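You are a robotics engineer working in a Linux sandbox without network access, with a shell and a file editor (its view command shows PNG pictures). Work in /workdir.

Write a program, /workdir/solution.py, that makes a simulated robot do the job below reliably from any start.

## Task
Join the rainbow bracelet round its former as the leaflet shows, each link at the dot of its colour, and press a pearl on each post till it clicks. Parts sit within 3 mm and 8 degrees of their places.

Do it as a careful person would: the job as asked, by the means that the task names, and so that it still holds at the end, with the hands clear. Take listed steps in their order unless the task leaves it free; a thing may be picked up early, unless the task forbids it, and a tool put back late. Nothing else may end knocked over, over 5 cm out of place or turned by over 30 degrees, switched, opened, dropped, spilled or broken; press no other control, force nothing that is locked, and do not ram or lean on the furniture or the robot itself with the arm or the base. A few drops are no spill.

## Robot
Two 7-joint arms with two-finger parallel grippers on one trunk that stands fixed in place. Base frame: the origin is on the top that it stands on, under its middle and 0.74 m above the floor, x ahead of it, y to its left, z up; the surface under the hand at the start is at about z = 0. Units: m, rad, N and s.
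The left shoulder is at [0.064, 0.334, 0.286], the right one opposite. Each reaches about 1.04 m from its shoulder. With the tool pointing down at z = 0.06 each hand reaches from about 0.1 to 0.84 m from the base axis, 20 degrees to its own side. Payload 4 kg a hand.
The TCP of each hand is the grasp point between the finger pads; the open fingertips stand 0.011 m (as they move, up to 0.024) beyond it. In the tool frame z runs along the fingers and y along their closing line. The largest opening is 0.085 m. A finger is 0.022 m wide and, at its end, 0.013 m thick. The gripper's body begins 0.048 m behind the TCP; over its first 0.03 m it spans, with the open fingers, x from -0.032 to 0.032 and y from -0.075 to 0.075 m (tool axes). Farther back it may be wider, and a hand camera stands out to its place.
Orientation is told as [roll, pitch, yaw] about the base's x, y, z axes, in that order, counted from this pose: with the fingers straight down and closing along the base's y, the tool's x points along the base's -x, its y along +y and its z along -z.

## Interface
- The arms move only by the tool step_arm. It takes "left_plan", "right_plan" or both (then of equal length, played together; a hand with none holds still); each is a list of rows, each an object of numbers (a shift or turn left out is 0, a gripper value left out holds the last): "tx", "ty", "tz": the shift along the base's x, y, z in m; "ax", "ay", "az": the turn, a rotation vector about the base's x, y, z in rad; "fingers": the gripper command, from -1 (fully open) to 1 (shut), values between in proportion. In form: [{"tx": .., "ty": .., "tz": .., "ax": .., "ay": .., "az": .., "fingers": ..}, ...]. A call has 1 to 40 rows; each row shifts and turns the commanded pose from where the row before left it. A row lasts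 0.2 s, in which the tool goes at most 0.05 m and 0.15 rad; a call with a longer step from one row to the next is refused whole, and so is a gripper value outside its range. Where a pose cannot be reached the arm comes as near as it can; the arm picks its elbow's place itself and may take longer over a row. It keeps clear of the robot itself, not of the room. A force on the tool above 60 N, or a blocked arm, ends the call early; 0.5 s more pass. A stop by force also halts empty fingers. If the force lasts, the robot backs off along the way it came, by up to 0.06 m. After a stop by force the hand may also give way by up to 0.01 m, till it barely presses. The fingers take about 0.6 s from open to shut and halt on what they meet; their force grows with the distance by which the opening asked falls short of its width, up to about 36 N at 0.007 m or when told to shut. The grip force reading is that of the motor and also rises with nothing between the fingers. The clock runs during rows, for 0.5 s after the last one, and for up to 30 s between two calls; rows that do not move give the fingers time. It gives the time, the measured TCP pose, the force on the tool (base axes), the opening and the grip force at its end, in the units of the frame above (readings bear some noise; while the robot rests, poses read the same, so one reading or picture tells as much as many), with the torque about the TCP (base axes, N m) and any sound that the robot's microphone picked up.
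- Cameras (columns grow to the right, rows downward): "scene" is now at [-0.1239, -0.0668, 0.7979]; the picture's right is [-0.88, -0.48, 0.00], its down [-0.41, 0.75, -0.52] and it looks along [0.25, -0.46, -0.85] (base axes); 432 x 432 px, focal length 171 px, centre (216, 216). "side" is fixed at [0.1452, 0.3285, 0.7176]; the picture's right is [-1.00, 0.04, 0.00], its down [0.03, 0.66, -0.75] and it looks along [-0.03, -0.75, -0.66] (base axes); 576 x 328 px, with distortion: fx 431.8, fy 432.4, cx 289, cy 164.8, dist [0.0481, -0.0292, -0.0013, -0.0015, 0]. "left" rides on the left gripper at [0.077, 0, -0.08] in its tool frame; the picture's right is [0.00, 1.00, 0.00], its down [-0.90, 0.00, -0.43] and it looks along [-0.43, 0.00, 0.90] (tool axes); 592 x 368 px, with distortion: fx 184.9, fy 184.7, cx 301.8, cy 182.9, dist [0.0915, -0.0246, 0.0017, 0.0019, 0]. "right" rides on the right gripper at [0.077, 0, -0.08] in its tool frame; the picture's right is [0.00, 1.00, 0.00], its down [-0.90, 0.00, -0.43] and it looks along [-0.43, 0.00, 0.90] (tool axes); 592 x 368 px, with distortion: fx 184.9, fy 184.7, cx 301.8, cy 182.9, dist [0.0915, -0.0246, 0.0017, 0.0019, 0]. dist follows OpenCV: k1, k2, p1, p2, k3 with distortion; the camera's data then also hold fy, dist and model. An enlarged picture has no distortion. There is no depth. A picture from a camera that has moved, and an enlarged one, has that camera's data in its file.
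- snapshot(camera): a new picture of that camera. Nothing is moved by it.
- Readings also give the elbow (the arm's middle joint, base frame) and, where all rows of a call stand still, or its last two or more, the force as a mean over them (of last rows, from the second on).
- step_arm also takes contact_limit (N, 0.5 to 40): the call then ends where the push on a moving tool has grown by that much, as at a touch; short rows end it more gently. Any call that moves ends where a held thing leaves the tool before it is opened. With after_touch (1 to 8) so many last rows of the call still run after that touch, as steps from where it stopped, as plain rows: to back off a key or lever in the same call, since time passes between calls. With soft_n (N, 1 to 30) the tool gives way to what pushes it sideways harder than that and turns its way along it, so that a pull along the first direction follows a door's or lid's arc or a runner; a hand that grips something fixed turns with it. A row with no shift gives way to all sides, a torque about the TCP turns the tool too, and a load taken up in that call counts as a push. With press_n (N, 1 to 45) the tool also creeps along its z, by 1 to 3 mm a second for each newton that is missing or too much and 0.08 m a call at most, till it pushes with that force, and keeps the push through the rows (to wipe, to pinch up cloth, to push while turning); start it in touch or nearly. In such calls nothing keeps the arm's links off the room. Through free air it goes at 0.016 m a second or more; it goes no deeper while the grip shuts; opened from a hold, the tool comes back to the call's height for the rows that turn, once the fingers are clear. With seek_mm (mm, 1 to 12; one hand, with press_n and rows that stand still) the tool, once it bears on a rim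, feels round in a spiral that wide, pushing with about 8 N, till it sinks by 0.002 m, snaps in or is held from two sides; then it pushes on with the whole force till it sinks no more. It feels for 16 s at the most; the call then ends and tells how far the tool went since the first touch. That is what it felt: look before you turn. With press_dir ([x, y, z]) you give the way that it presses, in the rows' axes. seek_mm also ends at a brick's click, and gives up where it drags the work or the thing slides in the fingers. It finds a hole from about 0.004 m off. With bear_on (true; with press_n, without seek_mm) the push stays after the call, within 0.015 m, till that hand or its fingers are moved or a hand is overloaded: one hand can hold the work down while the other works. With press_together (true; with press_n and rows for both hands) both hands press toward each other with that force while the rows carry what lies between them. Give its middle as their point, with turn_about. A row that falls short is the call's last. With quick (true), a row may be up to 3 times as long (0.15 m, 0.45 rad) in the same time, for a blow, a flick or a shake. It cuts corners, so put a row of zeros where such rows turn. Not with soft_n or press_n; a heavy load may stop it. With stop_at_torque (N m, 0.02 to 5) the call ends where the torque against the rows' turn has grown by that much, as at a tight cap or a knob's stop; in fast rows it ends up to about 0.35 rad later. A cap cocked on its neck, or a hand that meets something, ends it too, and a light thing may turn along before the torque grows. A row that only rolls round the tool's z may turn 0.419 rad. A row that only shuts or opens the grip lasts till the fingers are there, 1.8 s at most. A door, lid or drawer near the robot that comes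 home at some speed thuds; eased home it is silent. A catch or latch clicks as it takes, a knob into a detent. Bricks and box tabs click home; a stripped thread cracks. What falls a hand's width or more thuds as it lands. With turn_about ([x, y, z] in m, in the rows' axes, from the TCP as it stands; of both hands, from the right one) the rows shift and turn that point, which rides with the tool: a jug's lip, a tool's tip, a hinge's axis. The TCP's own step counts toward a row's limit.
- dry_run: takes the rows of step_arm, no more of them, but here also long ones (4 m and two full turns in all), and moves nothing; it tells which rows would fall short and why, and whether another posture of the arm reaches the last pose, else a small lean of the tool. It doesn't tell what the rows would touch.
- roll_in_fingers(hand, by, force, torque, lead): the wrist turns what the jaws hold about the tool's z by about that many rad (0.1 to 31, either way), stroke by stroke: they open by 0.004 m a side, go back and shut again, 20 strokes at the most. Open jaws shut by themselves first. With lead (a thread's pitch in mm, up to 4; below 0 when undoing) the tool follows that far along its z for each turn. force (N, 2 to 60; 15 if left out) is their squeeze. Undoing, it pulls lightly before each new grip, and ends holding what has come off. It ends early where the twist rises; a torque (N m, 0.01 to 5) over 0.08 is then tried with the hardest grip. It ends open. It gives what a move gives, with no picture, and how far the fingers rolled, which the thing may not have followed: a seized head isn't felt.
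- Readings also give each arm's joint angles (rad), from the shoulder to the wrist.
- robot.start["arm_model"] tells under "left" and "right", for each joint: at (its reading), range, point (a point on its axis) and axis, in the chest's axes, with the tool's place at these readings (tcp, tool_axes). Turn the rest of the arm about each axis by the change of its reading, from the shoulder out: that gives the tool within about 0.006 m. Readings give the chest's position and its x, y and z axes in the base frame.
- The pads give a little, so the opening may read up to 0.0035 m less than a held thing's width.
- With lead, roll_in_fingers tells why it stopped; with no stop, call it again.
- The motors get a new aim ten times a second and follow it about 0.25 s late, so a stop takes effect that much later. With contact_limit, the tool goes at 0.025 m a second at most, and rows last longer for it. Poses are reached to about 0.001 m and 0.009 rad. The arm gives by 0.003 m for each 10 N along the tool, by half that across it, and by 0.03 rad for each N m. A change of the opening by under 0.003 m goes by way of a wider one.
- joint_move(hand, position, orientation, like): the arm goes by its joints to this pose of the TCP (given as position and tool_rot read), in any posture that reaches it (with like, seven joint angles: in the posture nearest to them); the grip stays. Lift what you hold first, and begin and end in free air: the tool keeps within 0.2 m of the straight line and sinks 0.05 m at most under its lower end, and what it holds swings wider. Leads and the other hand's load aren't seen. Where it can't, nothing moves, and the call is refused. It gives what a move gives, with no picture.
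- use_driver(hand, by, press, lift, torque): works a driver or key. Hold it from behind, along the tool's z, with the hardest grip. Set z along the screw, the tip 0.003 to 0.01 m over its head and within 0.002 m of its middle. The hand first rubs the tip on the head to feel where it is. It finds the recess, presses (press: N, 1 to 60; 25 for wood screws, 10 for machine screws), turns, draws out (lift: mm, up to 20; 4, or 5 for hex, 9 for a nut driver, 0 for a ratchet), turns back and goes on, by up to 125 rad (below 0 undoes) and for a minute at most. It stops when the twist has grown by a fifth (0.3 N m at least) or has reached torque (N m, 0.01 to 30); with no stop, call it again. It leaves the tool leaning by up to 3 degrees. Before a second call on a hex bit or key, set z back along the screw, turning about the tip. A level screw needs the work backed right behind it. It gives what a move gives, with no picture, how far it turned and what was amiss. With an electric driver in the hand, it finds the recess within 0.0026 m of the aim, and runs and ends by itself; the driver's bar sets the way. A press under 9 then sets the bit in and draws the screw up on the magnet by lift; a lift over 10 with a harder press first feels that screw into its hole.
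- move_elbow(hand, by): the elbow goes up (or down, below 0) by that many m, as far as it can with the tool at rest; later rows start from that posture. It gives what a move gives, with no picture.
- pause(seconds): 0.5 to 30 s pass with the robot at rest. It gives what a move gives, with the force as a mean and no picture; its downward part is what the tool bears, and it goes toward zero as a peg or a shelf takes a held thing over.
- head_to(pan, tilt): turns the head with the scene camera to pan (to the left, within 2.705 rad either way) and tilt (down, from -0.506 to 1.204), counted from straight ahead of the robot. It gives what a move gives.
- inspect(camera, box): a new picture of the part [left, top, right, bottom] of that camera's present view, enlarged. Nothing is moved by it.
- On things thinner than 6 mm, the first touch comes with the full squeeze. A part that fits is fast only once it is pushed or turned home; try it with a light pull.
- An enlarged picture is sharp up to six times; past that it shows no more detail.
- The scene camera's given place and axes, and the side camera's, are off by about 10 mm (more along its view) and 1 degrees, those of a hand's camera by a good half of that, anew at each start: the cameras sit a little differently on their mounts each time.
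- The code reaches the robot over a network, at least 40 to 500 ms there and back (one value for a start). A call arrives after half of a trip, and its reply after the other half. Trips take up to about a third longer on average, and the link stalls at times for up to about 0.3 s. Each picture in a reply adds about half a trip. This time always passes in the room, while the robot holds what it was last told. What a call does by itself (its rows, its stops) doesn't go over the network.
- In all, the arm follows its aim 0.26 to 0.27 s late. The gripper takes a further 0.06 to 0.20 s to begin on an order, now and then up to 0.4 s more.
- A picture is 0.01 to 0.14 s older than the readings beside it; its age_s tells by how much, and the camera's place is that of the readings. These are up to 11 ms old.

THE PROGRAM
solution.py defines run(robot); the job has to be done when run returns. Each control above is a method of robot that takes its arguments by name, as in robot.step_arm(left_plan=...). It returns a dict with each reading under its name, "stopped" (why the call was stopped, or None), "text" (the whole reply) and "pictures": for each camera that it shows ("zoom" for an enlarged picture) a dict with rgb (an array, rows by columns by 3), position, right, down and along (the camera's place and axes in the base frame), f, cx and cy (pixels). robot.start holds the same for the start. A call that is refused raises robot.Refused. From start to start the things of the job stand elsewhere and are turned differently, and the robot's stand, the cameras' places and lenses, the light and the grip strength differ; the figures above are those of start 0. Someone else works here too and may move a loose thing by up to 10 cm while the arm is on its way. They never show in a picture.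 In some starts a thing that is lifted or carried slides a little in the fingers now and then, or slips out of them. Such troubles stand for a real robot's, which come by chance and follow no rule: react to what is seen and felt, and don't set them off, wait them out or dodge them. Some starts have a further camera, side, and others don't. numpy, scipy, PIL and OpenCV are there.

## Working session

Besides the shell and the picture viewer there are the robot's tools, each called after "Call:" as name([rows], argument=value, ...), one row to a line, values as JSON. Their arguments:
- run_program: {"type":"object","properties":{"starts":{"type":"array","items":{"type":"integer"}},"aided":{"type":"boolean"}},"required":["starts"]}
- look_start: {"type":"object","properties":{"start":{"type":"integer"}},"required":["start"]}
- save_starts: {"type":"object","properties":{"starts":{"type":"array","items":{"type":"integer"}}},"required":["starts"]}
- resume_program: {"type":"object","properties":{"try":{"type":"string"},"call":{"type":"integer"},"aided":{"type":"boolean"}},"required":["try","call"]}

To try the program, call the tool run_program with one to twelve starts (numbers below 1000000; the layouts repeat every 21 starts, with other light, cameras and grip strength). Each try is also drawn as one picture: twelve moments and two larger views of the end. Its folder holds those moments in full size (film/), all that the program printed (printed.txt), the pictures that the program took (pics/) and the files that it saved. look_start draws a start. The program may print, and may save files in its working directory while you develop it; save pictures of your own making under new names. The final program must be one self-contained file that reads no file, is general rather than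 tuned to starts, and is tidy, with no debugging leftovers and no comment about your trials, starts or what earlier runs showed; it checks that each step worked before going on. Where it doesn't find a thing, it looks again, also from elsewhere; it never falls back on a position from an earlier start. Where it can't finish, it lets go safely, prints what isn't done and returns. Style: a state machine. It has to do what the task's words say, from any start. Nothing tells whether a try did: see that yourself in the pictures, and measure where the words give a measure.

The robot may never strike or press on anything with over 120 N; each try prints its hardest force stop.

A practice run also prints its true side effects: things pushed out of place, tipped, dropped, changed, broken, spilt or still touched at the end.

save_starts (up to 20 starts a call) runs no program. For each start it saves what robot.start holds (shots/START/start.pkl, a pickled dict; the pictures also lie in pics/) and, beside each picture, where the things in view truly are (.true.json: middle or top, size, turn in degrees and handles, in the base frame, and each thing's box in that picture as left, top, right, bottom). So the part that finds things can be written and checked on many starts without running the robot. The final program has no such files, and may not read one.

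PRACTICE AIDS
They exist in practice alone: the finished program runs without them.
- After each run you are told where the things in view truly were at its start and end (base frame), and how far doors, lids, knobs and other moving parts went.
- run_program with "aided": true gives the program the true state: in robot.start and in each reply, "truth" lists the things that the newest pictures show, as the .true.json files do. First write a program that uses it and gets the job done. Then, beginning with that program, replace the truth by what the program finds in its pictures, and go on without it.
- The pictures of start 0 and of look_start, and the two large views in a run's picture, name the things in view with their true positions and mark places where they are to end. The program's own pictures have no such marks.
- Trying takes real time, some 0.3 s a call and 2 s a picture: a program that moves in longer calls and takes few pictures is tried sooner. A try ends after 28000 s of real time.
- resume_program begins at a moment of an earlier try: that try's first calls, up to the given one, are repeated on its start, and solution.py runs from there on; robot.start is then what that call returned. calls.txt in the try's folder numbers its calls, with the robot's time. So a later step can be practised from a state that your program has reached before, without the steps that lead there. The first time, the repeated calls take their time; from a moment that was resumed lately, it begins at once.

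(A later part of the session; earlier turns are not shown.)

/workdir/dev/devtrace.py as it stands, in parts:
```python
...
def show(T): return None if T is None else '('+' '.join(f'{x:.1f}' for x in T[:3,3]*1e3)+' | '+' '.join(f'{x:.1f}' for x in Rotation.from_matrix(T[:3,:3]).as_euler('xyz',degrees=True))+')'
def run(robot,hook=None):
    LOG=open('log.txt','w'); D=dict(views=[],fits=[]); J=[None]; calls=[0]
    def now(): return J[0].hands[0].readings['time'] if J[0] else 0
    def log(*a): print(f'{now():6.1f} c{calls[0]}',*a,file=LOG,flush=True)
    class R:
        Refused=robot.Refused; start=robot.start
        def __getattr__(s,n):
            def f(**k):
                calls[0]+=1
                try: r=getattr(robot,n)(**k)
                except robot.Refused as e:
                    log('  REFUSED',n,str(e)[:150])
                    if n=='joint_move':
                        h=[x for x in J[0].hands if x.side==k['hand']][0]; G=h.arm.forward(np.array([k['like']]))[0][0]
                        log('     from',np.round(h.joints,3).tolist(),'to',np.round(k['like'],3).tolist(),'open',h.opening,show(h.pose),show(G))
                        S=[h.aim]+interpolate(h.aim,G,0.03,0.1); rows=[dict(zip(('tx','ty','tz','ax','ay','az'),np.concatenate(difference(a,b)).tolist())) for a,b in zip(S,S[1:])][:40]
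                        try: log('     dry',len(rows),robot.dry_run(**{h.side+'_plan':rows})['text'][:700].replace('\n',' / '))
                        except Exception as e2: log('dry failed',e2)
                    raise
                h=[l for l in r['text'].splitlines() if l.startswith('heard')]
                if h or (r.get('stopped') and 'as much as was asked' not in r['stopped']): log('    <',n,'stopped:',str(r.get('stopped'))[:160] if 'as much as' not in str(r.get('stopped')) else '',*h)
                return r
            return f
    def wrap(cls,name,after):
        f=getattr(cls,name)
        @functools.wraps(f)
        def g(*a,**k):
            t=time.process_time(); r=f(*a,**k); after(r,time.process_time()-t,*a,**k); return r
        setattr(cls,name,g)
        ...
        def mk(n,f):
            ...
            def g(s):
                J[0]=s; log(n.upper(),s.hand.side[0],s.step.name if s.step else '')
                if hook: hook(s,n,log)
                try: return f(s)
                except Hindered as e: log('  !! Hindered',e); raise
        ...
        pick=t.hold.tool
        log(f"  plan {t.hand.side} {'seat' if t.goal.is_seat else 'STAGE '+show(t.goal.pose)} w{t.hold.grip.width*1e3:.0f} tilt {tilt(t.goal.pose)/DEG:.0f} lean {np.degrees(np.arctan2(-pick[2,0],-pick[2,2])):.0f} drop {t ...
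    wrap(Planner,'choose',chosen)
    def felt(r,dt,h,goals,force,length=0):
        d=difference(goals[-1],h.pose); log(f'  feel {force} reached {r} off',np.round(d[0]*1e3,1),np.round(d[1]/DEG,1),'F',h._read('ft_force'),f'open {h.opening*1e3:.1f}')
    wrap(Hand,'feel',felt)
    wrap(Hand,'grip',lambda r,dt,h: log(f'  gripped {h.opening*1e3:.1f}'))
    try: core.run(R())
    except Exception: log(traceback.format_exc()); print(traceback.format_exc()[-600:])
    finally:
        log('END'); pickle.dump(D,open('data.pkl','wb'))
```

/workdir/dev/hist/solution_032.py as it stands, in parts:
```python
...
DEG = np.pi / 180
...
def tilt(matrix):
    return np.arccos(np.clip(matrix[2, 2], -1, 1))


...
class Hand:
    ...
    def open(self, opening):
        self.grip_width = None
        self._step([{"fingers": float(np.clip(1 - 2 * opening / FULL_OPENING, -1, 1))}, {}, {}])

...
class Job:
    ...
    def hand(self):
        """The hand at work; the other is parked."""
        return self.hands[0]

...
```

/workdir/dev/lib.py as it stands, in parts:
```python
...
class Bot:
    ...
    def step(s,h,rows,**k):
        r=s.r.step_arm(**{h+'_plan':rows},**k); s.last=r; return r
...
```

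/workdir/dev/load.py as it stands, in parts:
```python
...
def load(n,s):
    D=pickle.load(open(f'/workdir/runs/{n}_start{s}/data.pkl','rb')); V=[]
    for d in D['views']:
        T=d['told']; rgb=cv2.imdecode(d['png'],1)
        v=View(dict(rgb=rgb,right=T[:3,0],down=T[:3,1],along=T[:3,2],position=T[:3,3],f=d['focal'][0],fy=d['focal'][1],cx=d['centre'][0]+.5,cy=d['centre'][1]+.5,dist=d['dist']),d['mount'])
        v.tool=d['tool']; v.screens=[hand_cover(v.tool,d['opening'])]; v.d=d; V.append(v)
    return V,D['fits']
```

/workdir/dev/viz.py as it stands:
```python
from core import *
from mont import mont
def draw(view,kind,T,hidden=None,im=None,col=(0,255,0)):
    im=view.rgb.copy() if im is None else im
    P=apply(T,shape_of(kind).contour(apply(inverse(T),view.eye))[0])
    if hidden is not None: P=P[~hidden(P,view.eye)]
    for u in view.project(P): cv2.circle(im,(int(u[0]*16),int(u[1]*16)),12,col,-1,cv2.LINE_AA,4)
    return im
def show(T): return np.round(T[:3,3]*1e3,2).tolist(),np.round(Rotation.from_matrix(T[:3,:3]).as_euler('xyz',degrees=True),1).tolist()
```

```bash
cd /workdir; awk '{print $1,$2,$4}' runs/032_start75/calls.txt | sed -n 330,440p | tr '\n' ';'; echo; ls runs/032_start75/pics | sed -n 1,240p | grep png | tr '\n' ' '
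```

```text
330 704.6 joint_move;331 705.8 pause;332 705.9 snapshot;333 706.4 inspect;334 706.6 inspect;335 706.9 inspect;336 707.1 inspect;337 707.3 inspect;338 711.2 joint_move;339 713.1 joint_move;340 714.2 pause;341 714.3 inspect;342 715.7 joint_move;343 716.8 pause;344 716.9 inspect;345 721.0 joint_move;346 724.6 joint_move;347 728.3 joint_move;348 732.0 joint_move;349 733.1 pause;350 733.2 inspect;351 740.0 joint_move;352 741.1 pause;353 741.2 inspect;354 744.6 joint_move;355 745.7 pause;356 745.8 inspect;357 750.0 joint_move;358 751.9 joint_move;359 753.0 pause;360 753.1 inspect;361 760.0 joint_move;362 761.1 pause;363 761.3 inspect;364 766.1 joint_move;365 769.3 joint_move;366 770.5 pause;367 770.6 inspect;368 774.5 joint_move;369 777.6 joint_move;370 778.8 pause;371 778.9 inspect;372 783.4 joint_move;373 784.5 pause;374 784.7 inspect;375 786.0 joint_move;376 787.2 pause;377 787.3 inspect;378 792.9 joint_move;379 795.2 joint_move;380 796.3 pause;381 796.5 inspect;382 802.2 joint_move;383 803.3 pause;384 803.4 inspect;385 807.2 joint_move;386 808.3 pause;387 808.5 inspect;388 812.6 joint_move;389 817.7 joint_move;390 818.8 pause;391 819.0 inspect;392 822.6 joint_move;393 823.8 pause;394 823.9 inspect;395 825.6 joint_move;396 826.8 pause;397 826.9 inspect;398 830.3 joint_move;399 835.6 joint_move;400 836.8 pause;401 836.9 inspect;402 841.6 joint_move;403 846.5 joint_move;404 847.6 pause;405 847.7 snapshot;406 848.2 inspect;407 848.4 inspect;408 848.6 inspect;409 848.9 inspect;410 849.1 inspect;411 849.3 inspect;412 849.5 inspect;413 852.8 joint_move;414 856.4 joint_move;415 860.1 joint_move;416 861.3 pause;417 861.4 snapshot;418 861.9 inspect;419 862.1 inspect;420 862.3 inspect;421 862.5 inspect;422 862.8 inspect;423 863.0 inspect;424 865.7 joint_move;425 866.8 pause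;426 866.9 snapshot;427 867.4 inspect;428 867.6 inspect;429 867.9 inspect;430 868.1 inspect;431 868.3 inspect;432 868.5 inspect;433 868.8 inspect;434 871.4 joint_move;435 872.5 pause;436 872.7 inspect;437 877.8 joint_move;438 882.4 joint_move;439 887.1 joint_move;440 888.2 pause;
000_left.png 000_right.png 000_scene.png 000_side.png 002_scene.png 008_scene.png 013_zoom.png 014_left.png 018_zoom.png 025_zoom.png 028_zoom.png 033_zoom.png 034_left.png 039_left.png 040_zoom.png 041_zoom.png 042_zoom.png 044_zoom.png 045_zoom.png 046_zoom.png 047_zoom.png 048_zoom.png 049_zoom.png 050_zoom.png 051_zoom.png 052_zoom.png 053_zoom.png 054_zoom.png 060_left.png 061_zoom.png 070_scene.png 076_zoom.png 077_right.png 082_zoom.png 090_zoom.png 095_zoom.png 099_zoom.png 1003_zoom.png 1007_zoom.png 100_right.png 1010_left.png 1011_zoom.png 1012_zoom.png 1013_zoom.png 1014_zoom.png 1015_zoom.png 1016_zoom.png 1017_zoom.png 1021_left.png 1022_zoom.png 1023_zoom.png 1024_zoom.png 1025_zoom.png 1026_zoom.png 1027_zoom.png 1028_zoom.png 1029_zoom.png 1032_left.png 1033_zoom.png 1034_zoom.png 1035_zoom.png 1036_zoom.png 1037_zoom.png 1040_left.png 1041_zoom.png 1042_zoom.png 1043_zoom.png 1044_zoom.png 1045_zoom.png 1046_zoom.png 1047_zoom.png 1050_zoom.png 1053_zoom.png 1059_zoom.png 1065_left.png 1069_left.png 106_zoom.png 1077_left.png 1078_zoom.png 1081_left.png 1086_left.png 1087_zoom.png 1088_zoom.png 1089_zoom.png 1090_zoom.png 1091_zoom.png 1092_zoom.png 1096_left.png 1097_zoom.png 1098_zoom.png 1099_zoom.png 1100_zoom.png 1103_left.png 1104_zoom.png 1105_zoom.png 1106_zoom.png 1107_zoom.png 1111_zoom.png 1114_zoom.png 1120_zoom.png 1123_zoom.png 1127_zoom.png 1131_zoom.png 1134_left.png 1135_zoom.png 1140_left.png 1143_left.png 1144_zoom.png 1147_left.png 114_zoom.png 1151_left.png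 1152_zoom.png 1156_left.png 1157_zoom.png 1161_left.png 1164_left.png 1165_zoom.png 1168_left.png 1172_left.png 1176_left.png 
```

```bash
cd /workdir; awk '{print $1,$2,$4}' runs/032_start75/calls.txt | sed -n 270,330p | tr '\n' ';'; echo; python3 - <<'E'
import glob,cv2,numpy as np,re
fs=sorted(glob.glob('runs/032_start75/pics/*_zoom.png'),key=lambda f:int(re.findall(r'(\d+)_zoom',f)[0]))
fs=[f for f in fs if 255<=int(re.findall(r'(\d+)_zoom',f)[0])<=345]
print([f.split('/')[-1] for f in fs])
ims=[]
for f in fs[:24]:
    im=cv2.resize(cv2.imread(f),(444,276)); cv2.putText(im,f.split('/')[-1][:4],(5,20),0,0.7,(0,0,255),2); ims.append(im)
while len(ims)%4: ims.append(ims[0]*0)
cv2.imwrite('my/a.png',np.vstack([np.hstack(ims[i:i+4]) for i in range(0,len(ims),4)]))
E
```

```text
270 593.1 joint_move;271 594.3 pause;272 594.4 inspect;273 598.6 joint_move;274 600.5 joint_move;275 601.6 pause;276 601.7 inspect;277 622.5 step_arm;278 626.3 joint_move;279 628.4 joint_move;280 629.5 pause;281 629.6 inspect;282 633.0 step_arm;283 634.7 step_arm;284 637.0 step_arm;285 638.8 joint_move;286 641.4 joint_move;287 642.5 pause;288 642.6 inspect;289 643.3 inspect;290 645.9 joint_move;291 647.2 joint_move;292 649.1 joint_move;293 650.2 pause;294 650.4 inspect;295 652.7 joint_move;296 657.1 step_arm;297 658.6 step_arm;298 659.8 pause;299 662.4 step_arm;300 664.2 step_arm;301 667.9 joint_move;302 669.0 pause;303 669.1 inspect;304 674.1 joint_move;305 678.0 joint_move;306 679.1 pause;307 679.3 inspect;308 681.2 step_arm;309 683.1 joint_move;310 684.8 joint_move;311 685.9 pause;312 686.0 snapshot;313 686.5 inspect;314 686.8 inspect;315 687.0 inspect;316 687.2 inspect;317 687.5 inspect;318 687.7 inspect;319 687.9 inspect;320 688.1 inspect;321 692.9 joint_move;322 697.5 joint_move;323 698.7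 pause;324 698.8 snapshot;325 699.3 inspect;326 699.5 inspect;327 699.7 inspect;328 699.9 inspect;329 700.2 inspect;330 704.6 joint_move;
['260_zoom.png', '261_zoom.png', '265_zoom.png', '273_zoom.png', '276_zoom.png', '282_zoom.png', '288_zoom.png', '295_zoom.png', '296_zoom.png', '303_zoom.png', '311_zoom.png', '314_zoom.png', '318_zoom.png', '324_zoom.png', '331_zoom.png', '332_zoom.png', '337_zoom.png']
```

View /workdir/my/a.png

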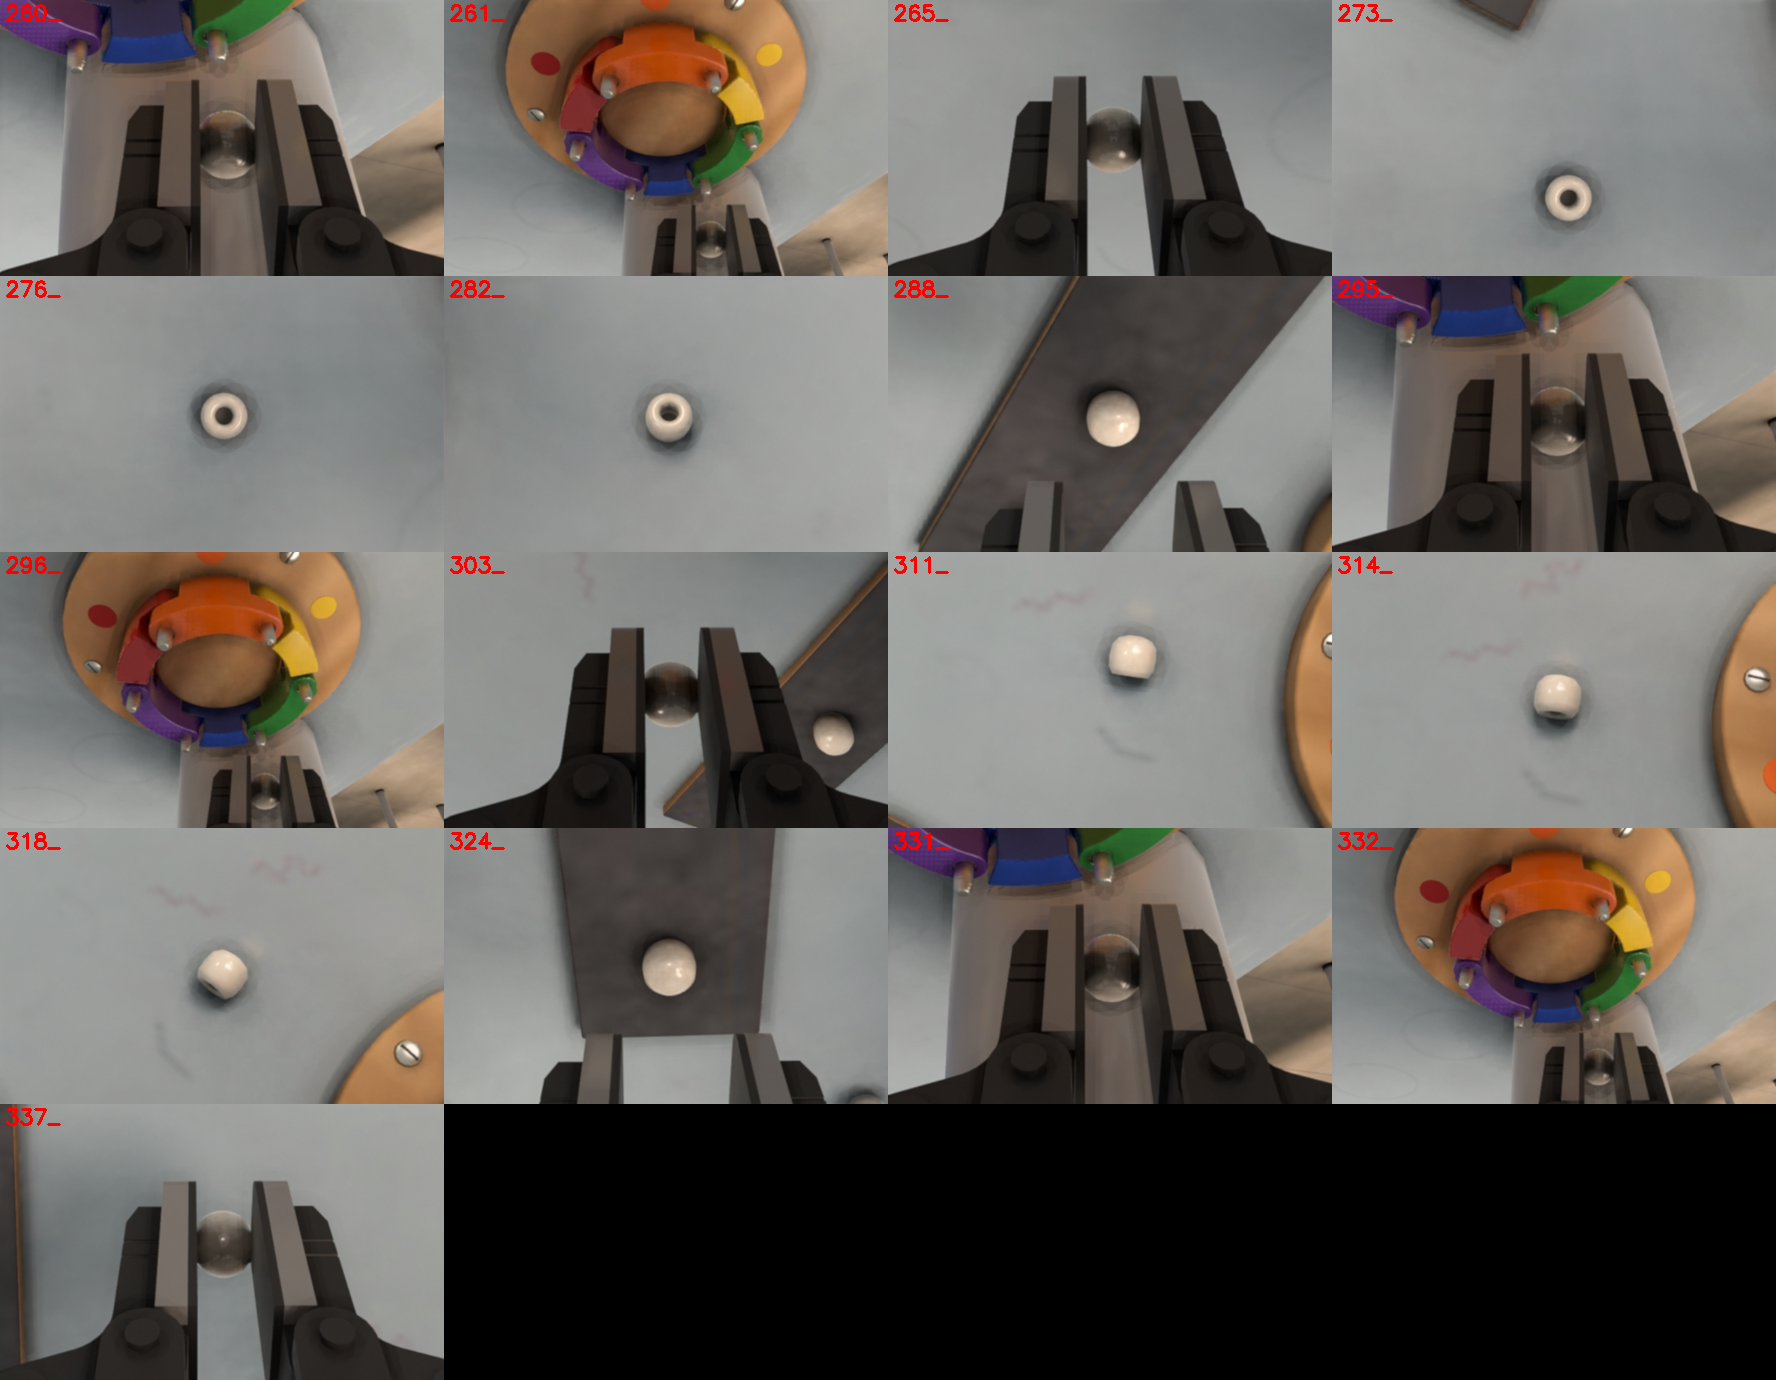

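```bash
cd /workdir; python3 - <<'E'
import re
s=open('dev/devtrace.py').read()
s=s.replace("def run(robot,hook=None):","class Cut(BaseException): pass\ndef run(robot,hook=None,limit=1500):")
s=s.replace("                calls[0]+=1\n","                calls[0]+=1\n                if now()>limit: raise Cut\n")
s=s.replace("    except Exception: log(traceback","    except Cut: print('CUT at limit')\n    except Exception: log(traceback")
s=s.replace("    def felt(","""    wrap(Job,'redirect',lambda r,dt,s,goals,spare=0: r and len(goals)==1 or log('  redirect',len(goals),r,*(['seat' if s.transfer.goal.is_seat else 'STAGE',f'tilt {tilt(s.transfer.goal.pose)/DEG:.0f} drop {s.transfer.goal.drop*1e3:.1f} cost {s.transfer.cost:.1f}'] if r else [])))
    def felt(""")
s=s.replace("J[0]=s; log(n.upper(),s.hand.side[0],s.step.name if s.step else '')","J[0]=s; log(n.upper(),s.hand.side[0],s.step.name if s.step else ''); snap(s,n)")
s=s.replace("    def wrap(cls,name,after):","""    D['states']=[]
    def snap(s,n):
        sc=s.scene; t=s.transfer
        D['states'].append(dict(name=n,time=now(),call=calls[0],side=s.hand.side,former=sc.former,leaflet=sc.leaflet,parts=[(p.kind,p.pose,p.seated,p.clicked) for p in sc.parts],bare=sc.bare_table if n in('choose','replan') else None,
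            part=s.part and sc.parts.index(s.part),step=s.step and tuple(s.step),joints={h.side:h.joints for h in s.hands},opening={h.side:h.opening for h in s.hands},shunned=list(s.planner.shunned),
            transfer=t and dict(grip=t.part.shape.grips.index(t.hold.grip),tool=t.hold.tool,held=t.hold.held,goal=tuple(t.goal),joints=t.joints)))
    def wrap(cls,name,after):""")
open('dev/devtrace.py','w').write(s)
E
cat > solution.py <<'E'
import sys; sys.path.insert(0,'/workdir/dev')
import devtrace
def run(robot): devtrace.run(robot,limit=900)
E
cat dev/off.py
```

```text
"""offline scene helper"""
from core import *
import pickle
class FakeRobot:
    class Refused(Exception): pass
    def __init__(s,n): s.start=pickle.load(open(f'/workdir/shots/{n}/start.pkl','rb'))
def make(n,centre,red,seated=('red',),leaflet=None):
    job=Job(FakeRobot(n)); sc=job.scene
    sc.former=pose((*centre,DISC_HEIGHT),rotation([0,0,red*DEG]))
    sc.leaflet=leaflet if leaflet is not None else pose((centre[0]+0.2,centre[1]+0.2,0),rotation([0,0,45*DEG]))
    for c in seated: sc.links[c].pose,sc.links[c].seated=seat_of(sc.former,c),True
    return job
```

Call:
run_program(starts=[75,83])

```text
start 75: the program ran to its end; ended at 901 s after 472 calls; force stops 0; side effects: none; picture: runs/033_start75/film.png
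truly, at the start (base frame, m): bracelet link middle [0.222, -0.489, 0.011], turned 50.0 degrees; bracelet link middle [0.116, -0.152, 0.015], turned 72.0 degrees; bracelet link middle [0.11, -0.214, 0.011], turned -135.0 degrees; bracelet link middle [0.101, -0.43, 0.015], turned 83.0 degrees; bracelet link middle [0.327, -0.564, 0.011], turned 64.0 degrees; pearl cap middle [0.246, -0.218, 0.011], turned -58.0 degrees; pearl cap middle [0.272, -0.26, 0.011], turned -58.0 degrees; pearl cap middle [0.299, -0.303, 0.011], turned -58.0 degrees; pearl cap middle [0.325, -0.345, 0.011], turned -58.0 degrees; pearl cap middle [0.352, -0.387, 0.011], turned -58.0 degrees; pearl cap middle [0.379, -0.43, 0.011], turned -58.0 degrees; rainbow bracelet leaflet middle [0.392, -0.081, 0.133], turned -40.0 degrees; felt pearl pad middle [0.312, -0.324, 0.003], turned -58.0 degrees
truly, at the end (base frame, m): bracelet link middle [0.188, -0.348, 0.023], turned -15.0 degrees; bracelet link middle [0.164, -0.372, 0.027], turned -74.0 degrees; bracelet link middle [0.131, -0.363, 0.023], turned -135.0 degrees; bracelet link middle [0.123, -0.331, 0.027], turned 165.0 degrees; bracelet link middle [0.147, -0.307, 0.023], turned 106.0 degrees; pearl cap middle [0.165, -0.304, 0.039], turned -43.0 degrees; pearl cap middle [0.146, -0.374, 0.039], turned -162.0 degrees; pearl cap middle [0.121, -0.349, 0.039], turned -51.0 degrees; pearl cap middle [0.19, -0.33, 0.039], turned -73.0 degrees; pearl cap middle [0.13, -0.314, 0.039], turned -162.0 degrees; pearl cap middle [0.255, -0.402, 0.006], turned -104.0 degrees; starter link middle [0.179, -0.315, 0.027], turned 45.0 degrees; rainbow bracelet leaflet middle [0.392, -0.081, 0.133], turned -40.0 degrees; felt pearl pad middle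 [0.312, -0.324, 0.003], turned -58.0 degrees
the green part isn't in its seat
CUT at limit

start 83: the program ran to its end; ended at 902 s after 442 calls; force stops 0; side effects: none; picture: runs/033_start83/film.png
truly, at the start (base frame, m): bracelet link middle [0.206, -0.489, 0.011], turned 32.0 degrees; bracelet link middle [0.132, -0.195, 0.015], turned 55.0 degrees; bracelet link middle [-0.005, -0.222, 0.011], turned -115.0 degrees; bracelet link middle [0.304, -0.385, 0.015], turned 95.0 degrees; bracelet link middle [0.424, -0.474, 0.011], turned 45.0 degrees; pearl cap middle [0.204, -0.162, 0.011], turned -43.0 degrees; pearl cap middle [0.24, -0.196, 0.011], turned -43.0 degrees; pearl cap middle [0.277, -0.231, 0.011], turned -43.0 degrees; pearl cap middle [0.313, -0.265, 0.011], turned -43.0 degrees; pearl cap middle [0.349, -0.299, 0.011], turned -43.0 degrees; pearl cap middle [0.386, -0.334, 0.011], turned -43.0 degrees; rainbow bracelet leaflet middle [0.45, -0.151, 0.133], turned -53.0 degrees; felt pearl pad middle [0.295, -0.248, 0.003], turned -43.0 degrees; starter link middle [0.179, -0.316, 0.027], turned 45.0 degrees
truly, at the end (base frame, m): bracelet link middle [0.188, -0.348, 0.028], turned -15.0 degrees; bracelet link middle [0.164, -0.372, 0.027], turned -75.0 degrees; bracelet link middle [0.131, -0.364, 0.023], turned -133.0 degrees; bracelet link middle [0.118, -0.332, 0.028], turned 177.0 degrees; bracelet link middle [0.139, -0.32, 0.029], turned 65.0 degrees; pearl cap middle [0.204, -0.162, 0.011], turned -43.0 degrees; pearl cap middle [0.24, -0.196, 0.011], turned -43.0 degrees; pearl cap middle [0.277, -0.231, 0.011], turned -43.0 degrees; pearl cap middle [0.119, -0.35, 0.04], turned -19.0 degrees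; pearl cap middle [0.135, -0.48, 0.006], turned -151.0 degrees; pearl cap middle [0.386, -0.334, 0.011], turned -43.0 degrees; felt pearl pad middle [0.295, -0.248, 0.003], turned -43.0 degrees; starter link middle [0.172, -0.327, 0.033], turned 89.0 degrees; rainbow bracelet leaflet middle [0.45, -0.151, 0.133], turned -53.0 degrees
the red part isn't in its seat
the orange part isn't in its seat
the blue part isn't in its seat
the purple part isn't in its seat
CUT at limit
```

```bash
cd /workdir; grep -n "pearl" runs/033_start75/log.txt | grep -E "CHOOSE" | head -1; awk '/CHOOSE . purple/{c++} c>=1' runs/033_start75/log.txt | grep -v identify | cut -c1-190 | sed -n 1,75p
```

```text
152: 439.5 c222 CHOOSE l pearl 5
 417.9 c218 CHOOSE r purple link
 417.9 c218   plan left seat w13 tilt 13 lean 10 drop 4 cost 7.16 11.4s
 417.9 c218 CHANGE_HANDS r pearl 5
 439.5 c222 TAKE_OVER l pearl 5
 439.5 c222 CHOOSE l pearl 5
 439.5 c222   plan left seat w13 tilt 13 lean 10 drop 4 cost 7.29 10.8s
 439.5 c222 APPROACH l pearl 5
 471.1 c232   again (298.6 -303.4 6.0 | 0.0 0.0 -180.0) was (298.9 -303.2 6.0 | 0.0 0.0 -180.0) v55 [0.99]
 471.1 c232 PICK l pearl 5
 474.7 c233   feel 4.0 reached True off [1.  0.1 0.1] [0.  0.1 0. ] F [ 0.5 -0.5  0.6] open 21.8
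 476.1 c234   gripped 12.3
 478.4 c235 CARRY l pearl 5
 481.0 c237 ALIGN l pearl 5
 482.1 c239   in fingers moved [-0.1  0.  -0.5] [-0.2 -0.4  0. ] open 12.3 v56 [0.81]
 482.1 c240   ring re 0.5/0.0 ye 0.5/-0.1 bl 0.7/-0.1 [57] 0.66 0.73 0.57 0.2s
 482.1 c240 SET_DOWN l pearl 5
 486.2 c241   feel 4.0 reached True off [ 0.9  0.2 -0.3] [ 0.1 -0.1  0.2] F [ 0.1 -1.2  0.5] open 12.3
 486.2 c241 RELEASE l pearl 5
 490.0 c243 INSPECT l pearl 5
 491.1 c245   ring re 0.4/0.5 or 0.3/0.8 ye 0.4/0.2 gr 0.7/-0.2 bl 0.7/0.2 pu 0.4/-0.2 pe 0.9/0.7 [58] 0.66 0.84 0.72 0.57 0.56 0.65 0.92 0.3s
 491.1 c245 CHOOSE l pearl 5
 491.1 c245 PRESS_ON l pearl 5
 491.1 c245   touch left (141.9 -351.2 65.9 | 180.0 22.5 -5.0) 0.6s
 497.4 c248   feel 4.0 reached True off [ 0.  -1.2  0. ] [ 0.3 -0.1  0.2] F [ 0.5  0.4 -0.4] open 0.0
 499.3 c249   feel 4.0 reached True off [-0.1 -0.7  1.6] [ 0.2 -0.1  0.3] F [0.4 0.7 2.2] open 0.0
 504.7 c254     < step_arm stopped: None heard: snap
 513.4 c259   bore down True F [ 0.2  2.9 18.3] lag [ 1.  -2.7 15.1]
 517.3 c261 INSPECT_CLOSELY l pearl 5
 531.9 c269   ring re 0.3/-0.3 or 0.6/-0.2 ye 0.3/-0.2 gr 0.7/0.0 bl 0.8/-0.3 pu 0.6/-0.4 pe 0.6/-0.3 [59, 60] 0.60 0.75 0.62 0.50 0.55 0.61 0.89 0.7s
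 531.9 c269 CHOOSE l pearl 5
 531.9 c269   plan left seat w13 tilt 0 lean -60 drop 0 cost 2.73 4.8s
 531.9 c269 APPROACH l pearl 6
 546.8 c274   again (351.0 -387.4 6.0 | -0.0 0.0 120.0) was (352.1 -388.0 6.0 | -0.0 0.0 120.0) v61 [0.99]
 546.8 c274 PICK l pearl 6
 550.1 c275   feel 4.0 reached True off [ 1.1 -0.3 -0.6] [ 0.  -0.   0.1] F [-0.6  0.  -0.2] open 21.4
 552.1 c276   gripped 13.3
 554.4 c277 CARRY l pearl 6
 566.2 c281 ALIGN l pearl 6
 567.4 c283   in fingers moved [-0.2  0.4 -0.3] [-0.2 -0.6 -0.4] open 13.3 v62 [0.79]
 567.4 c284   ring re 0.3/-0.1 ye 0.3/-0.1 bl 0.5/-0.2 [59, 60, 63] 0.59 0.61 0.51 0.4s
 567.4 c284 SET_DOWN l pearl 6
 571.8 c285   feel 4.0 reached False off [ 0.2 -0.1  4.2] [ 0.   0.3 -0. ] F [0.2 0.8 1.8] open 13.3
 571.8 c286     < step_arm stopped:  heard: snap
 573.8 c286   feel 14.0 reached False off [ 0.6 -0.1 12.4] [-0.1  0.4 -0.2] F [-0.6 -0.2  0.2] open 12.7
 573.8 c286 RELEASE l pearl 6
 577.5 c288 INSPECT l pearl 6
 578.6 c290   ring re? 0.3/-0.1 or? 0.6/-0.2 ye? 0.3/-0.1 gr 1.2/-0.2 bl? 0.5/-0.2 pu 2.2/-0.2 pe 0.8/-0.2 pe 1.0/0.3 [64] 0.00 0.00 0.00 0.46 0.44 0.70 0.82 0.97 0.3s
 578.6 c290 CHOOSE l pearl 6
 578.6 c290   plan left seat w13 tilt 0 lean -40 drop 0 cost 1.38 2.0s
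 578.6 c290 APPROACH l pearl 4
 591.4 c295   again (271.6 -260.6 6.1 | -0.0 0.0 120.0) was (272.3 -261.0 6.0 | -0.0 0.0 120.0) v65 [0.98]
 591.4 c295 PICK l pearl 4
 594.7 c296   feel 4.0 reached True off [ 0.  -0.3  0. ] [ 0.2 -0.1 -0.1] F [-0.2 -0.2 -0.5] open 21.2
 596.2 c297   gripped 12.9
 598.4 c298 CARRY l pearl 4
 607.0 c301 ALIGN l pearl 4
 608.1 c303   in fingers moved [-0.3  0.4  0.1] [-0.2 -0.  -0.2] open 12.9 v66 [0.78]
 608.1 c304   ring re? 0.3/-0.1 ye 0.9/0.0 bl 0.6/0.0 [64, 67] 0.00 0.67 0.53 0.3s
 608.1 c304 SET_DOWN l pearl 4
 612.1 c305   feel 4.0 reached False off [ 0.1 -0.3  5.4] [ 0.1  0.2 -0. ] F [0.1 0.6 0.7] open 12.9
 612.1 c306     < step_arm stopped:  heard: snap
 614.2 c306   feel 14.0 reached False off [-0.2  0.2 12.9] [-0.1  0.4 -0.2] F [1.4 3.3 1.5] open 12.9
 614.2 c306 RELEASE l pearl 4
 617.5 c308 INSPECT l pearl 4
 618.6 c310   ring re? 0.3/-0.1 or 0.3/0.5 ye 0.4/-0.1 gr 1.0/-0.0 bl 0.4/0.2 pu? 2.2/-0.2 pe 0.1/0.3 pe 0.3/0.1 pe 0.1/0.1 [68] 0.00 0.78 0.77 0.67 0.64 0.39 0.97 0.97 0.95 0.4s
 618.6 c310 CHOOSE l pearl 4
 618.6 c310   plan left seat w13 tilt 0 lean -40 drop 0 cost 0.71 2.2s
 618.6 c310 APPROACH l pearl 1
 627.2 c315   again (245.9 -218.5 6.1 | -0.0 -0.0 0.0) was (245.6 -218.6 6.0 | -0.0 -0.0 0.0) v69 [0.98]
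 627.2 c315 PICK l pearl 1
 630.5 c316   feel 4.0 reached True off [-0.3  0.1 -0.4] [0.2 0.1 0.1] F [ 1.   0.3 -0.4] open 20.6
 632.2 c317   gripped 12.8
 634.5 c318 CARRY l pearl 1
 637.4 c320 ALIGN l pearl 1
 638.5 c322   in fingers moved [-2.1  0.6  2.5] [-1.3  5.2 -1.1] open 12.8 v70 [0.69 0.71 0.72 0.72 0.76 0.74 0.71 0.73]
```

```bash
cd /workdir; grep -v identify runs/033_start83/log.txt | cut -c1-200 | awk '/CHOOSE . purple/{c++} c>=1' | sed -n 1,110p
```

```text
 463.6 c223 CHOOSE r purple link
 463.6 c223   plan left seat w13 tilt 13 lean 10 drop 4 cost 7.57 10.0s
 463.6 c223 CHANGE_HANDS r pearl 5
 483.7 c226 TAKE_OVER l pearl 5
 483.7 c226 CHOOSE l pearl 5
 483.7 c226   plan left seat w13 tilt 13 lean 10 drop 4 cost 7.52 9.5s
 483.7 c226 APPROACH l pearl 5
 513.8 c235   again (312.5 -264.1 4.4 | -0.0 0.0 149.9) was (312.9 -265.7 4.6 | -0.0 0.0 149.9) v61 [0.98]
 513.8 c235 PICK l pearl 5
 517.6 c236   feel 4.0 reached True off [-0.4 -0.1  0. ] [-0.1 -0.2 -0.1] F [ 0.6 -0.4 -0.3] open 21.6
 519.2 c237   gripped 12.6
 521.6 c238 CARRY l pearl 5
 525.0 c240 ALIGN l pearl 5
 526.3 c242   in fingers moved [-0.3  0.1  0. ] [-0.2 -0.3  0. ] open 12.6 v62 [0.75]
 526.3 c243   ring re 0.4/0.1 ye 0.4/-0.0 bl 0.5/0.1 [63] 0.69 0.82 0.60 0.2s
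 526.3 c243 SET_DOWN l pearl 5
 530.9 c244   feel 4.0 reached True off [-0.4 -0.1  0.1] [ 0.   0.2 -0. ] F [-0.1 -0.1 -0.1] open 12.6
 530.9 c244 RELEASE l pearl 5
 535.1 c246 INSPECT l pearl 5
 536.4 c248   ring re 0.1/0.2 or 0.5/0.2 ye 0.3/0.2 gr 0.8/-0.2 bl 0.3/0.2 pu 0.2/-0.3 pe 1.0/0.7 [64] 0.70 0.81 0.81 0.64 0.61 0.71 0.96 0.4s
 536.4 c248 CHOOSE l pearl 5
 536.4 c248 PRESS_ON l pearl 5
 536.4 c248   touch left (141.6 -350.1 64.5 | 180.0 22.5 -5.0) 0.6s
 543.2 c251   feel 4.0 reached True off [-0.1 -0.2  0.1] [0.  0.1 0.2] F [-0.1 -0.7  0.6] open 0.0
 545.2 c252   feel 4.0 reached True off [ 0.1 -0.8  3.4] [-0.1  0.2  0.1] F [ 0.1 -0.1  4.2] open 0.0
 548.1 c255     < step_arm stopped: None heard: snap
 559.2 c261   bore down True F [ 2.1  1.5 18.5] lag [ 1.2 -3.7 14.3]
 563.4 c263 INSPECT_CLOSELY l pearl 5
 579.2 c271   ring re 0.5/0.5 or 0.8/0.8 ye 0.5/0.6 gr 0.6/0.5 bl 0.3/0.5 pu 0.5/0.8 pe 0.4/0.5 [65, 66] 0.71 0.81 0.70 0.58 0.64 0.73 0.96 0.7s
 579.2 c271 CHOOSE l pearl 5
 579.2 c271   plan left seat w13 tilt 0 lean -60 drop 0 cost 2.95 6.7s
 579.2 c271 APPROACH l pearl 6
 597.5 c276   again (349.9 -299.1 4.5 | -0.0 0.1 149.9) was (349.0 -300.2 4.6 | -0.0 0.1 149.9) v67 [0.99]
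 597.5 c276 PICK l pearl 6
 601.4 c277   feel 4.0 reached True off [0.4 0.4 0.6] [ 0.1 -0.1  0.3] F [ 0.2 -0.7  0.5] open 21.8
 603.1 c278   gripped 12.6
 605.5 c279 CARRY l pearl 6
 610.5 c281   REFUSED joint_move it found no way there; nothing moved
 610.5 c281      from [1.463, 0.641, 0.031, 1.777, -1.799, -0.278, 1.058] to [1.014, 0.976, 0.0, 1.356, -1.027, 0.976, 2.31] open 0.0126 (229.5 -295.9 154.0 | 161.7 -37.2 -28.2) (195.6 -304.9 89.6 | -
 610.5 c281      dry 20 every row is in reach
 621.2 c283 ALIGN l pearl 6
 622.5 c285   in fingers moved [-0.4 -0.2 -0.4] [ 0.  -0.5  0. ] open 12.6 v68 [0.85]
 622.5 c286   ring re 0.5/0.2 ye 0.3/0.3 bl 0.3/0.2 [65, 66, 69] 0.70 0.69 0.59 0.5s
 622.5 c286 SET_DOWN l pearl 6
 627.0 c287   feel 4.0 reached False off [ 0.4 -0.2  9.8] [-0.2 -0.1 -0. ] F [0.3 0.1 1. ] open 12.6
 629.2 c288 ALIGN l pearl 6
 630.4 c290   in fingers moved [ 0.   0.  -0.1] [-0.1 -0.3 -0.1] open 12.6 v70 [0.81]
 630.4 c291   ring re? 0.5/0.2 ye? 0.3/0.3 bl? 0.3/0.2 [71] 0.00 0.24 0.03 0.1s
 630.4 c291 SET_DOWN l pearl 6
 634.9 c292   feel 4.0 reached False off [-0.1 -0.2 10.1] [0.3 0.  0.1] F [-0.5 -0.1  0.6] open 12.6
 637.1 c293 ALIGN l pearl 6
 638.4 c295   in fingers moved [-0. -0.  0.] [-0.1 -0.2 -0.1] open 12.6 v72 [0.82]
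 638.4 c296   ring re? 0.5/0.2 ye? 0.3/0.3 bl? 0.3/0.2 [73] 0.00 0.32 0.11 0.1s
 638.4 c296 SET_DOWN l pearl 6
 642.6 c297   feel 4.0 reached False off [ 0.4 -0.  10. ] [-0.3 -0.1 -0.1] F [-0.2  0.   0.9] open 12.6
 644.6 c298 ALIGN l pearl 6
 645.9 c300   in fingers moved [0. 0. 0.] [-0.  -0.3 -0.1] open 12.6 v74 [0.86]
 645.9 c301   ring re? 0.5/0.2 ye? 0.3/0.3 bl? 0.3/0.2 [75] 0.00 0.00 0.09 0.1s
 645.9 c301 SET_DOWN l pearl 6
 650.1 c302   feel 4.0 reached False off [-0.5  0.5 10. ] [ 0.2 -0.1 -0. ] F [0.8 0.  1.7] open 12.6
 652.3 c303 ALIGN l pearl 6
 653.5 c305   in fingers moved [-0.1  0.   0. ] [-0.1 -0.1 -0.1] open 12.6 v76 [0.84]
 653.5 c306   ring re? 0.5/0.2 ye? 0.3/0.3 bl? 0.3/0.2 [77] 0.00 0.00 0.06 0.1s
 653.5 c306 SET_DOWN l pearl 6
 657.7 c307   feel 4.0 reached False off [ 0.6 -0.5 10. ] [-0.1  0.1 -0. ] F [-0.2 -0.4  0.7] open 12.6
 659.7 c308 ALIGN l pearl 6
 661.0 c310   in fingers moved [ 0. -0. -0.] [ 0.  -0.3  0. ] open 12.6 v78 [0.86]
 661.0 c311   ring re? 0.5/0.2 ye? 0.3/0.3 bl? 0.3/0.2 [79] 0.00 0.00 0.09 0.1s
 661.0 c311 SET_DOWN l pearl 6
 665.2 c312   feel 4.0 reached False off [-0.5 -0.  10.2] [-0.  -0.2 -0. ] F [0.3 1.1 1.2] open 12.6
 667.4 c313 LET_GO l pearl 6
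 667.4 c313   redirect 84 True STAGE tilt 0 drop 5.0 cost 0.3
 677.4 c317   feel 4.0 reached False off [-0.2 -0.5 23.8] [-0.1 -0.  -0. ] F [ 0.1 -0.6  1.3] open 12.6
 678.9 c318 RECOVER l pearl 6
 683.0 c320 INSPECT_CLOSELY l pearl 6
 704.5 c330   ring re? 0.5/0.2 or 0.5/3.6 ye 0.5/0.6 gr 0.9/0.6 bl? 0.3/0.2 pu? 0.5/0.8 pe 2.3/0.8 [80, 81] 0.15 0.58 0.72 0.53 0.18 0.11 0.93 0.7s
 704.5 c330 CHOOSE l pearl 6
 704.5 c330 SEARCH l red link
 772.3 c382   examine pearl [ 134. -480.    5.] (133.9 -481.1 -1.8 | 0.0 0.0 28.0) tilt 0 best 0.78 v115 [] 3.1s
 791.5 c392   examine purple [ 137. -319.   22.] None tilt False best 0.24 v118 [] 5.0s
 826.8 c405   examine red [ 171. -327.   27.] None tilt False best 0.17 v121 [] 6.1s
 893.6 c440   examine purple [ 137. -319.   23.] None tilt False best 0.29 v140 [] 5.4s
 902.3 c442 END
```

```bash
cd /workdir; cat dev/load.py; cat > dev/mv.py <<'E'
"""montage of logged views: python3 dev/mv.py RUN START cols scale id id ..."""
import sys,pickle,cv2,numpy as np
run,start,cols,scale=int(sys.argv[1]),int(sys.argv[2]),int(sys.argv[3]),float(sys.argv[4])
D=pickle.load(open(f'/workdir/runs/{run:03d}_start{start}/data.pkl','rb')); ims=[]
for k in map(int,sys.argv[5:]):
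    im=cv2.imdecode(D['views'][k]['png'],1)[...,::-1].copy(); im=cv2.resize(im,(int(592*scale),int(368*scale)),interpolation=cv2.INTER_AREA); cv2.putText(im,str(k),(5,20),0,0.7,(0,0,255),2); ims.append(im)
while len(ims)%cols: ims.append(ims[0]*0)
cv2.imwrite('/workdir/my/a.png',np.vstack([np.hstack(ims[i:i+cols]) for i in range(0,len(ims),cols)]))
E
python3 dev/mv.py 33 83 3 0.8 65 66 68 69 70 71 79 80 81; sed -n 275,292p runs/033_start83/calls.txt | tr '\n' ';'
```

```text
from viz import *
import pickle
def load(n,s):
    D=pickle.load(open(f'/workdir/runs/{n}_start{s}/data.pkl','rb')); V=[]
    for d in D['views']:
        T=d['told']; rgb=cv2.imdecode(d['png'],1)
        v=View(dict(rgb=rgb,right=T[:3,0],down=T[:3,1],along=T[:3,2],position=T[:3,3],f=d['focal'][0],fy=d['focal'][1],cx=d['centre'][0]+.5,cy=d['centre'][1]+.5,dist=d['dist']),d['mount'])
        v.tool=d['tool']; v.screens=[hand_cover(v.tool,d['opening'])]; v.d=d; V.append(v)
    return V,D['fits']
275 597.5 s pause;276 597.8 s inspect;277 601.4 s step_arm;278 603.1 s step_arm;279 605.5 s step_arm;280 610.5 s joint_move;281 611.0 s dry_run;282 616.4 s step_arm;283 621.2 s joint_move;284 622.5 s pause;285 622.7 s inspect;286 623.2 s inspect;287 627.0 s step_arm;288 629.2 s step_arm;289 630.4 s pause;290 630.7 s inspect;291 631.1 s inspect;292 634.9 s step_arm;
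```

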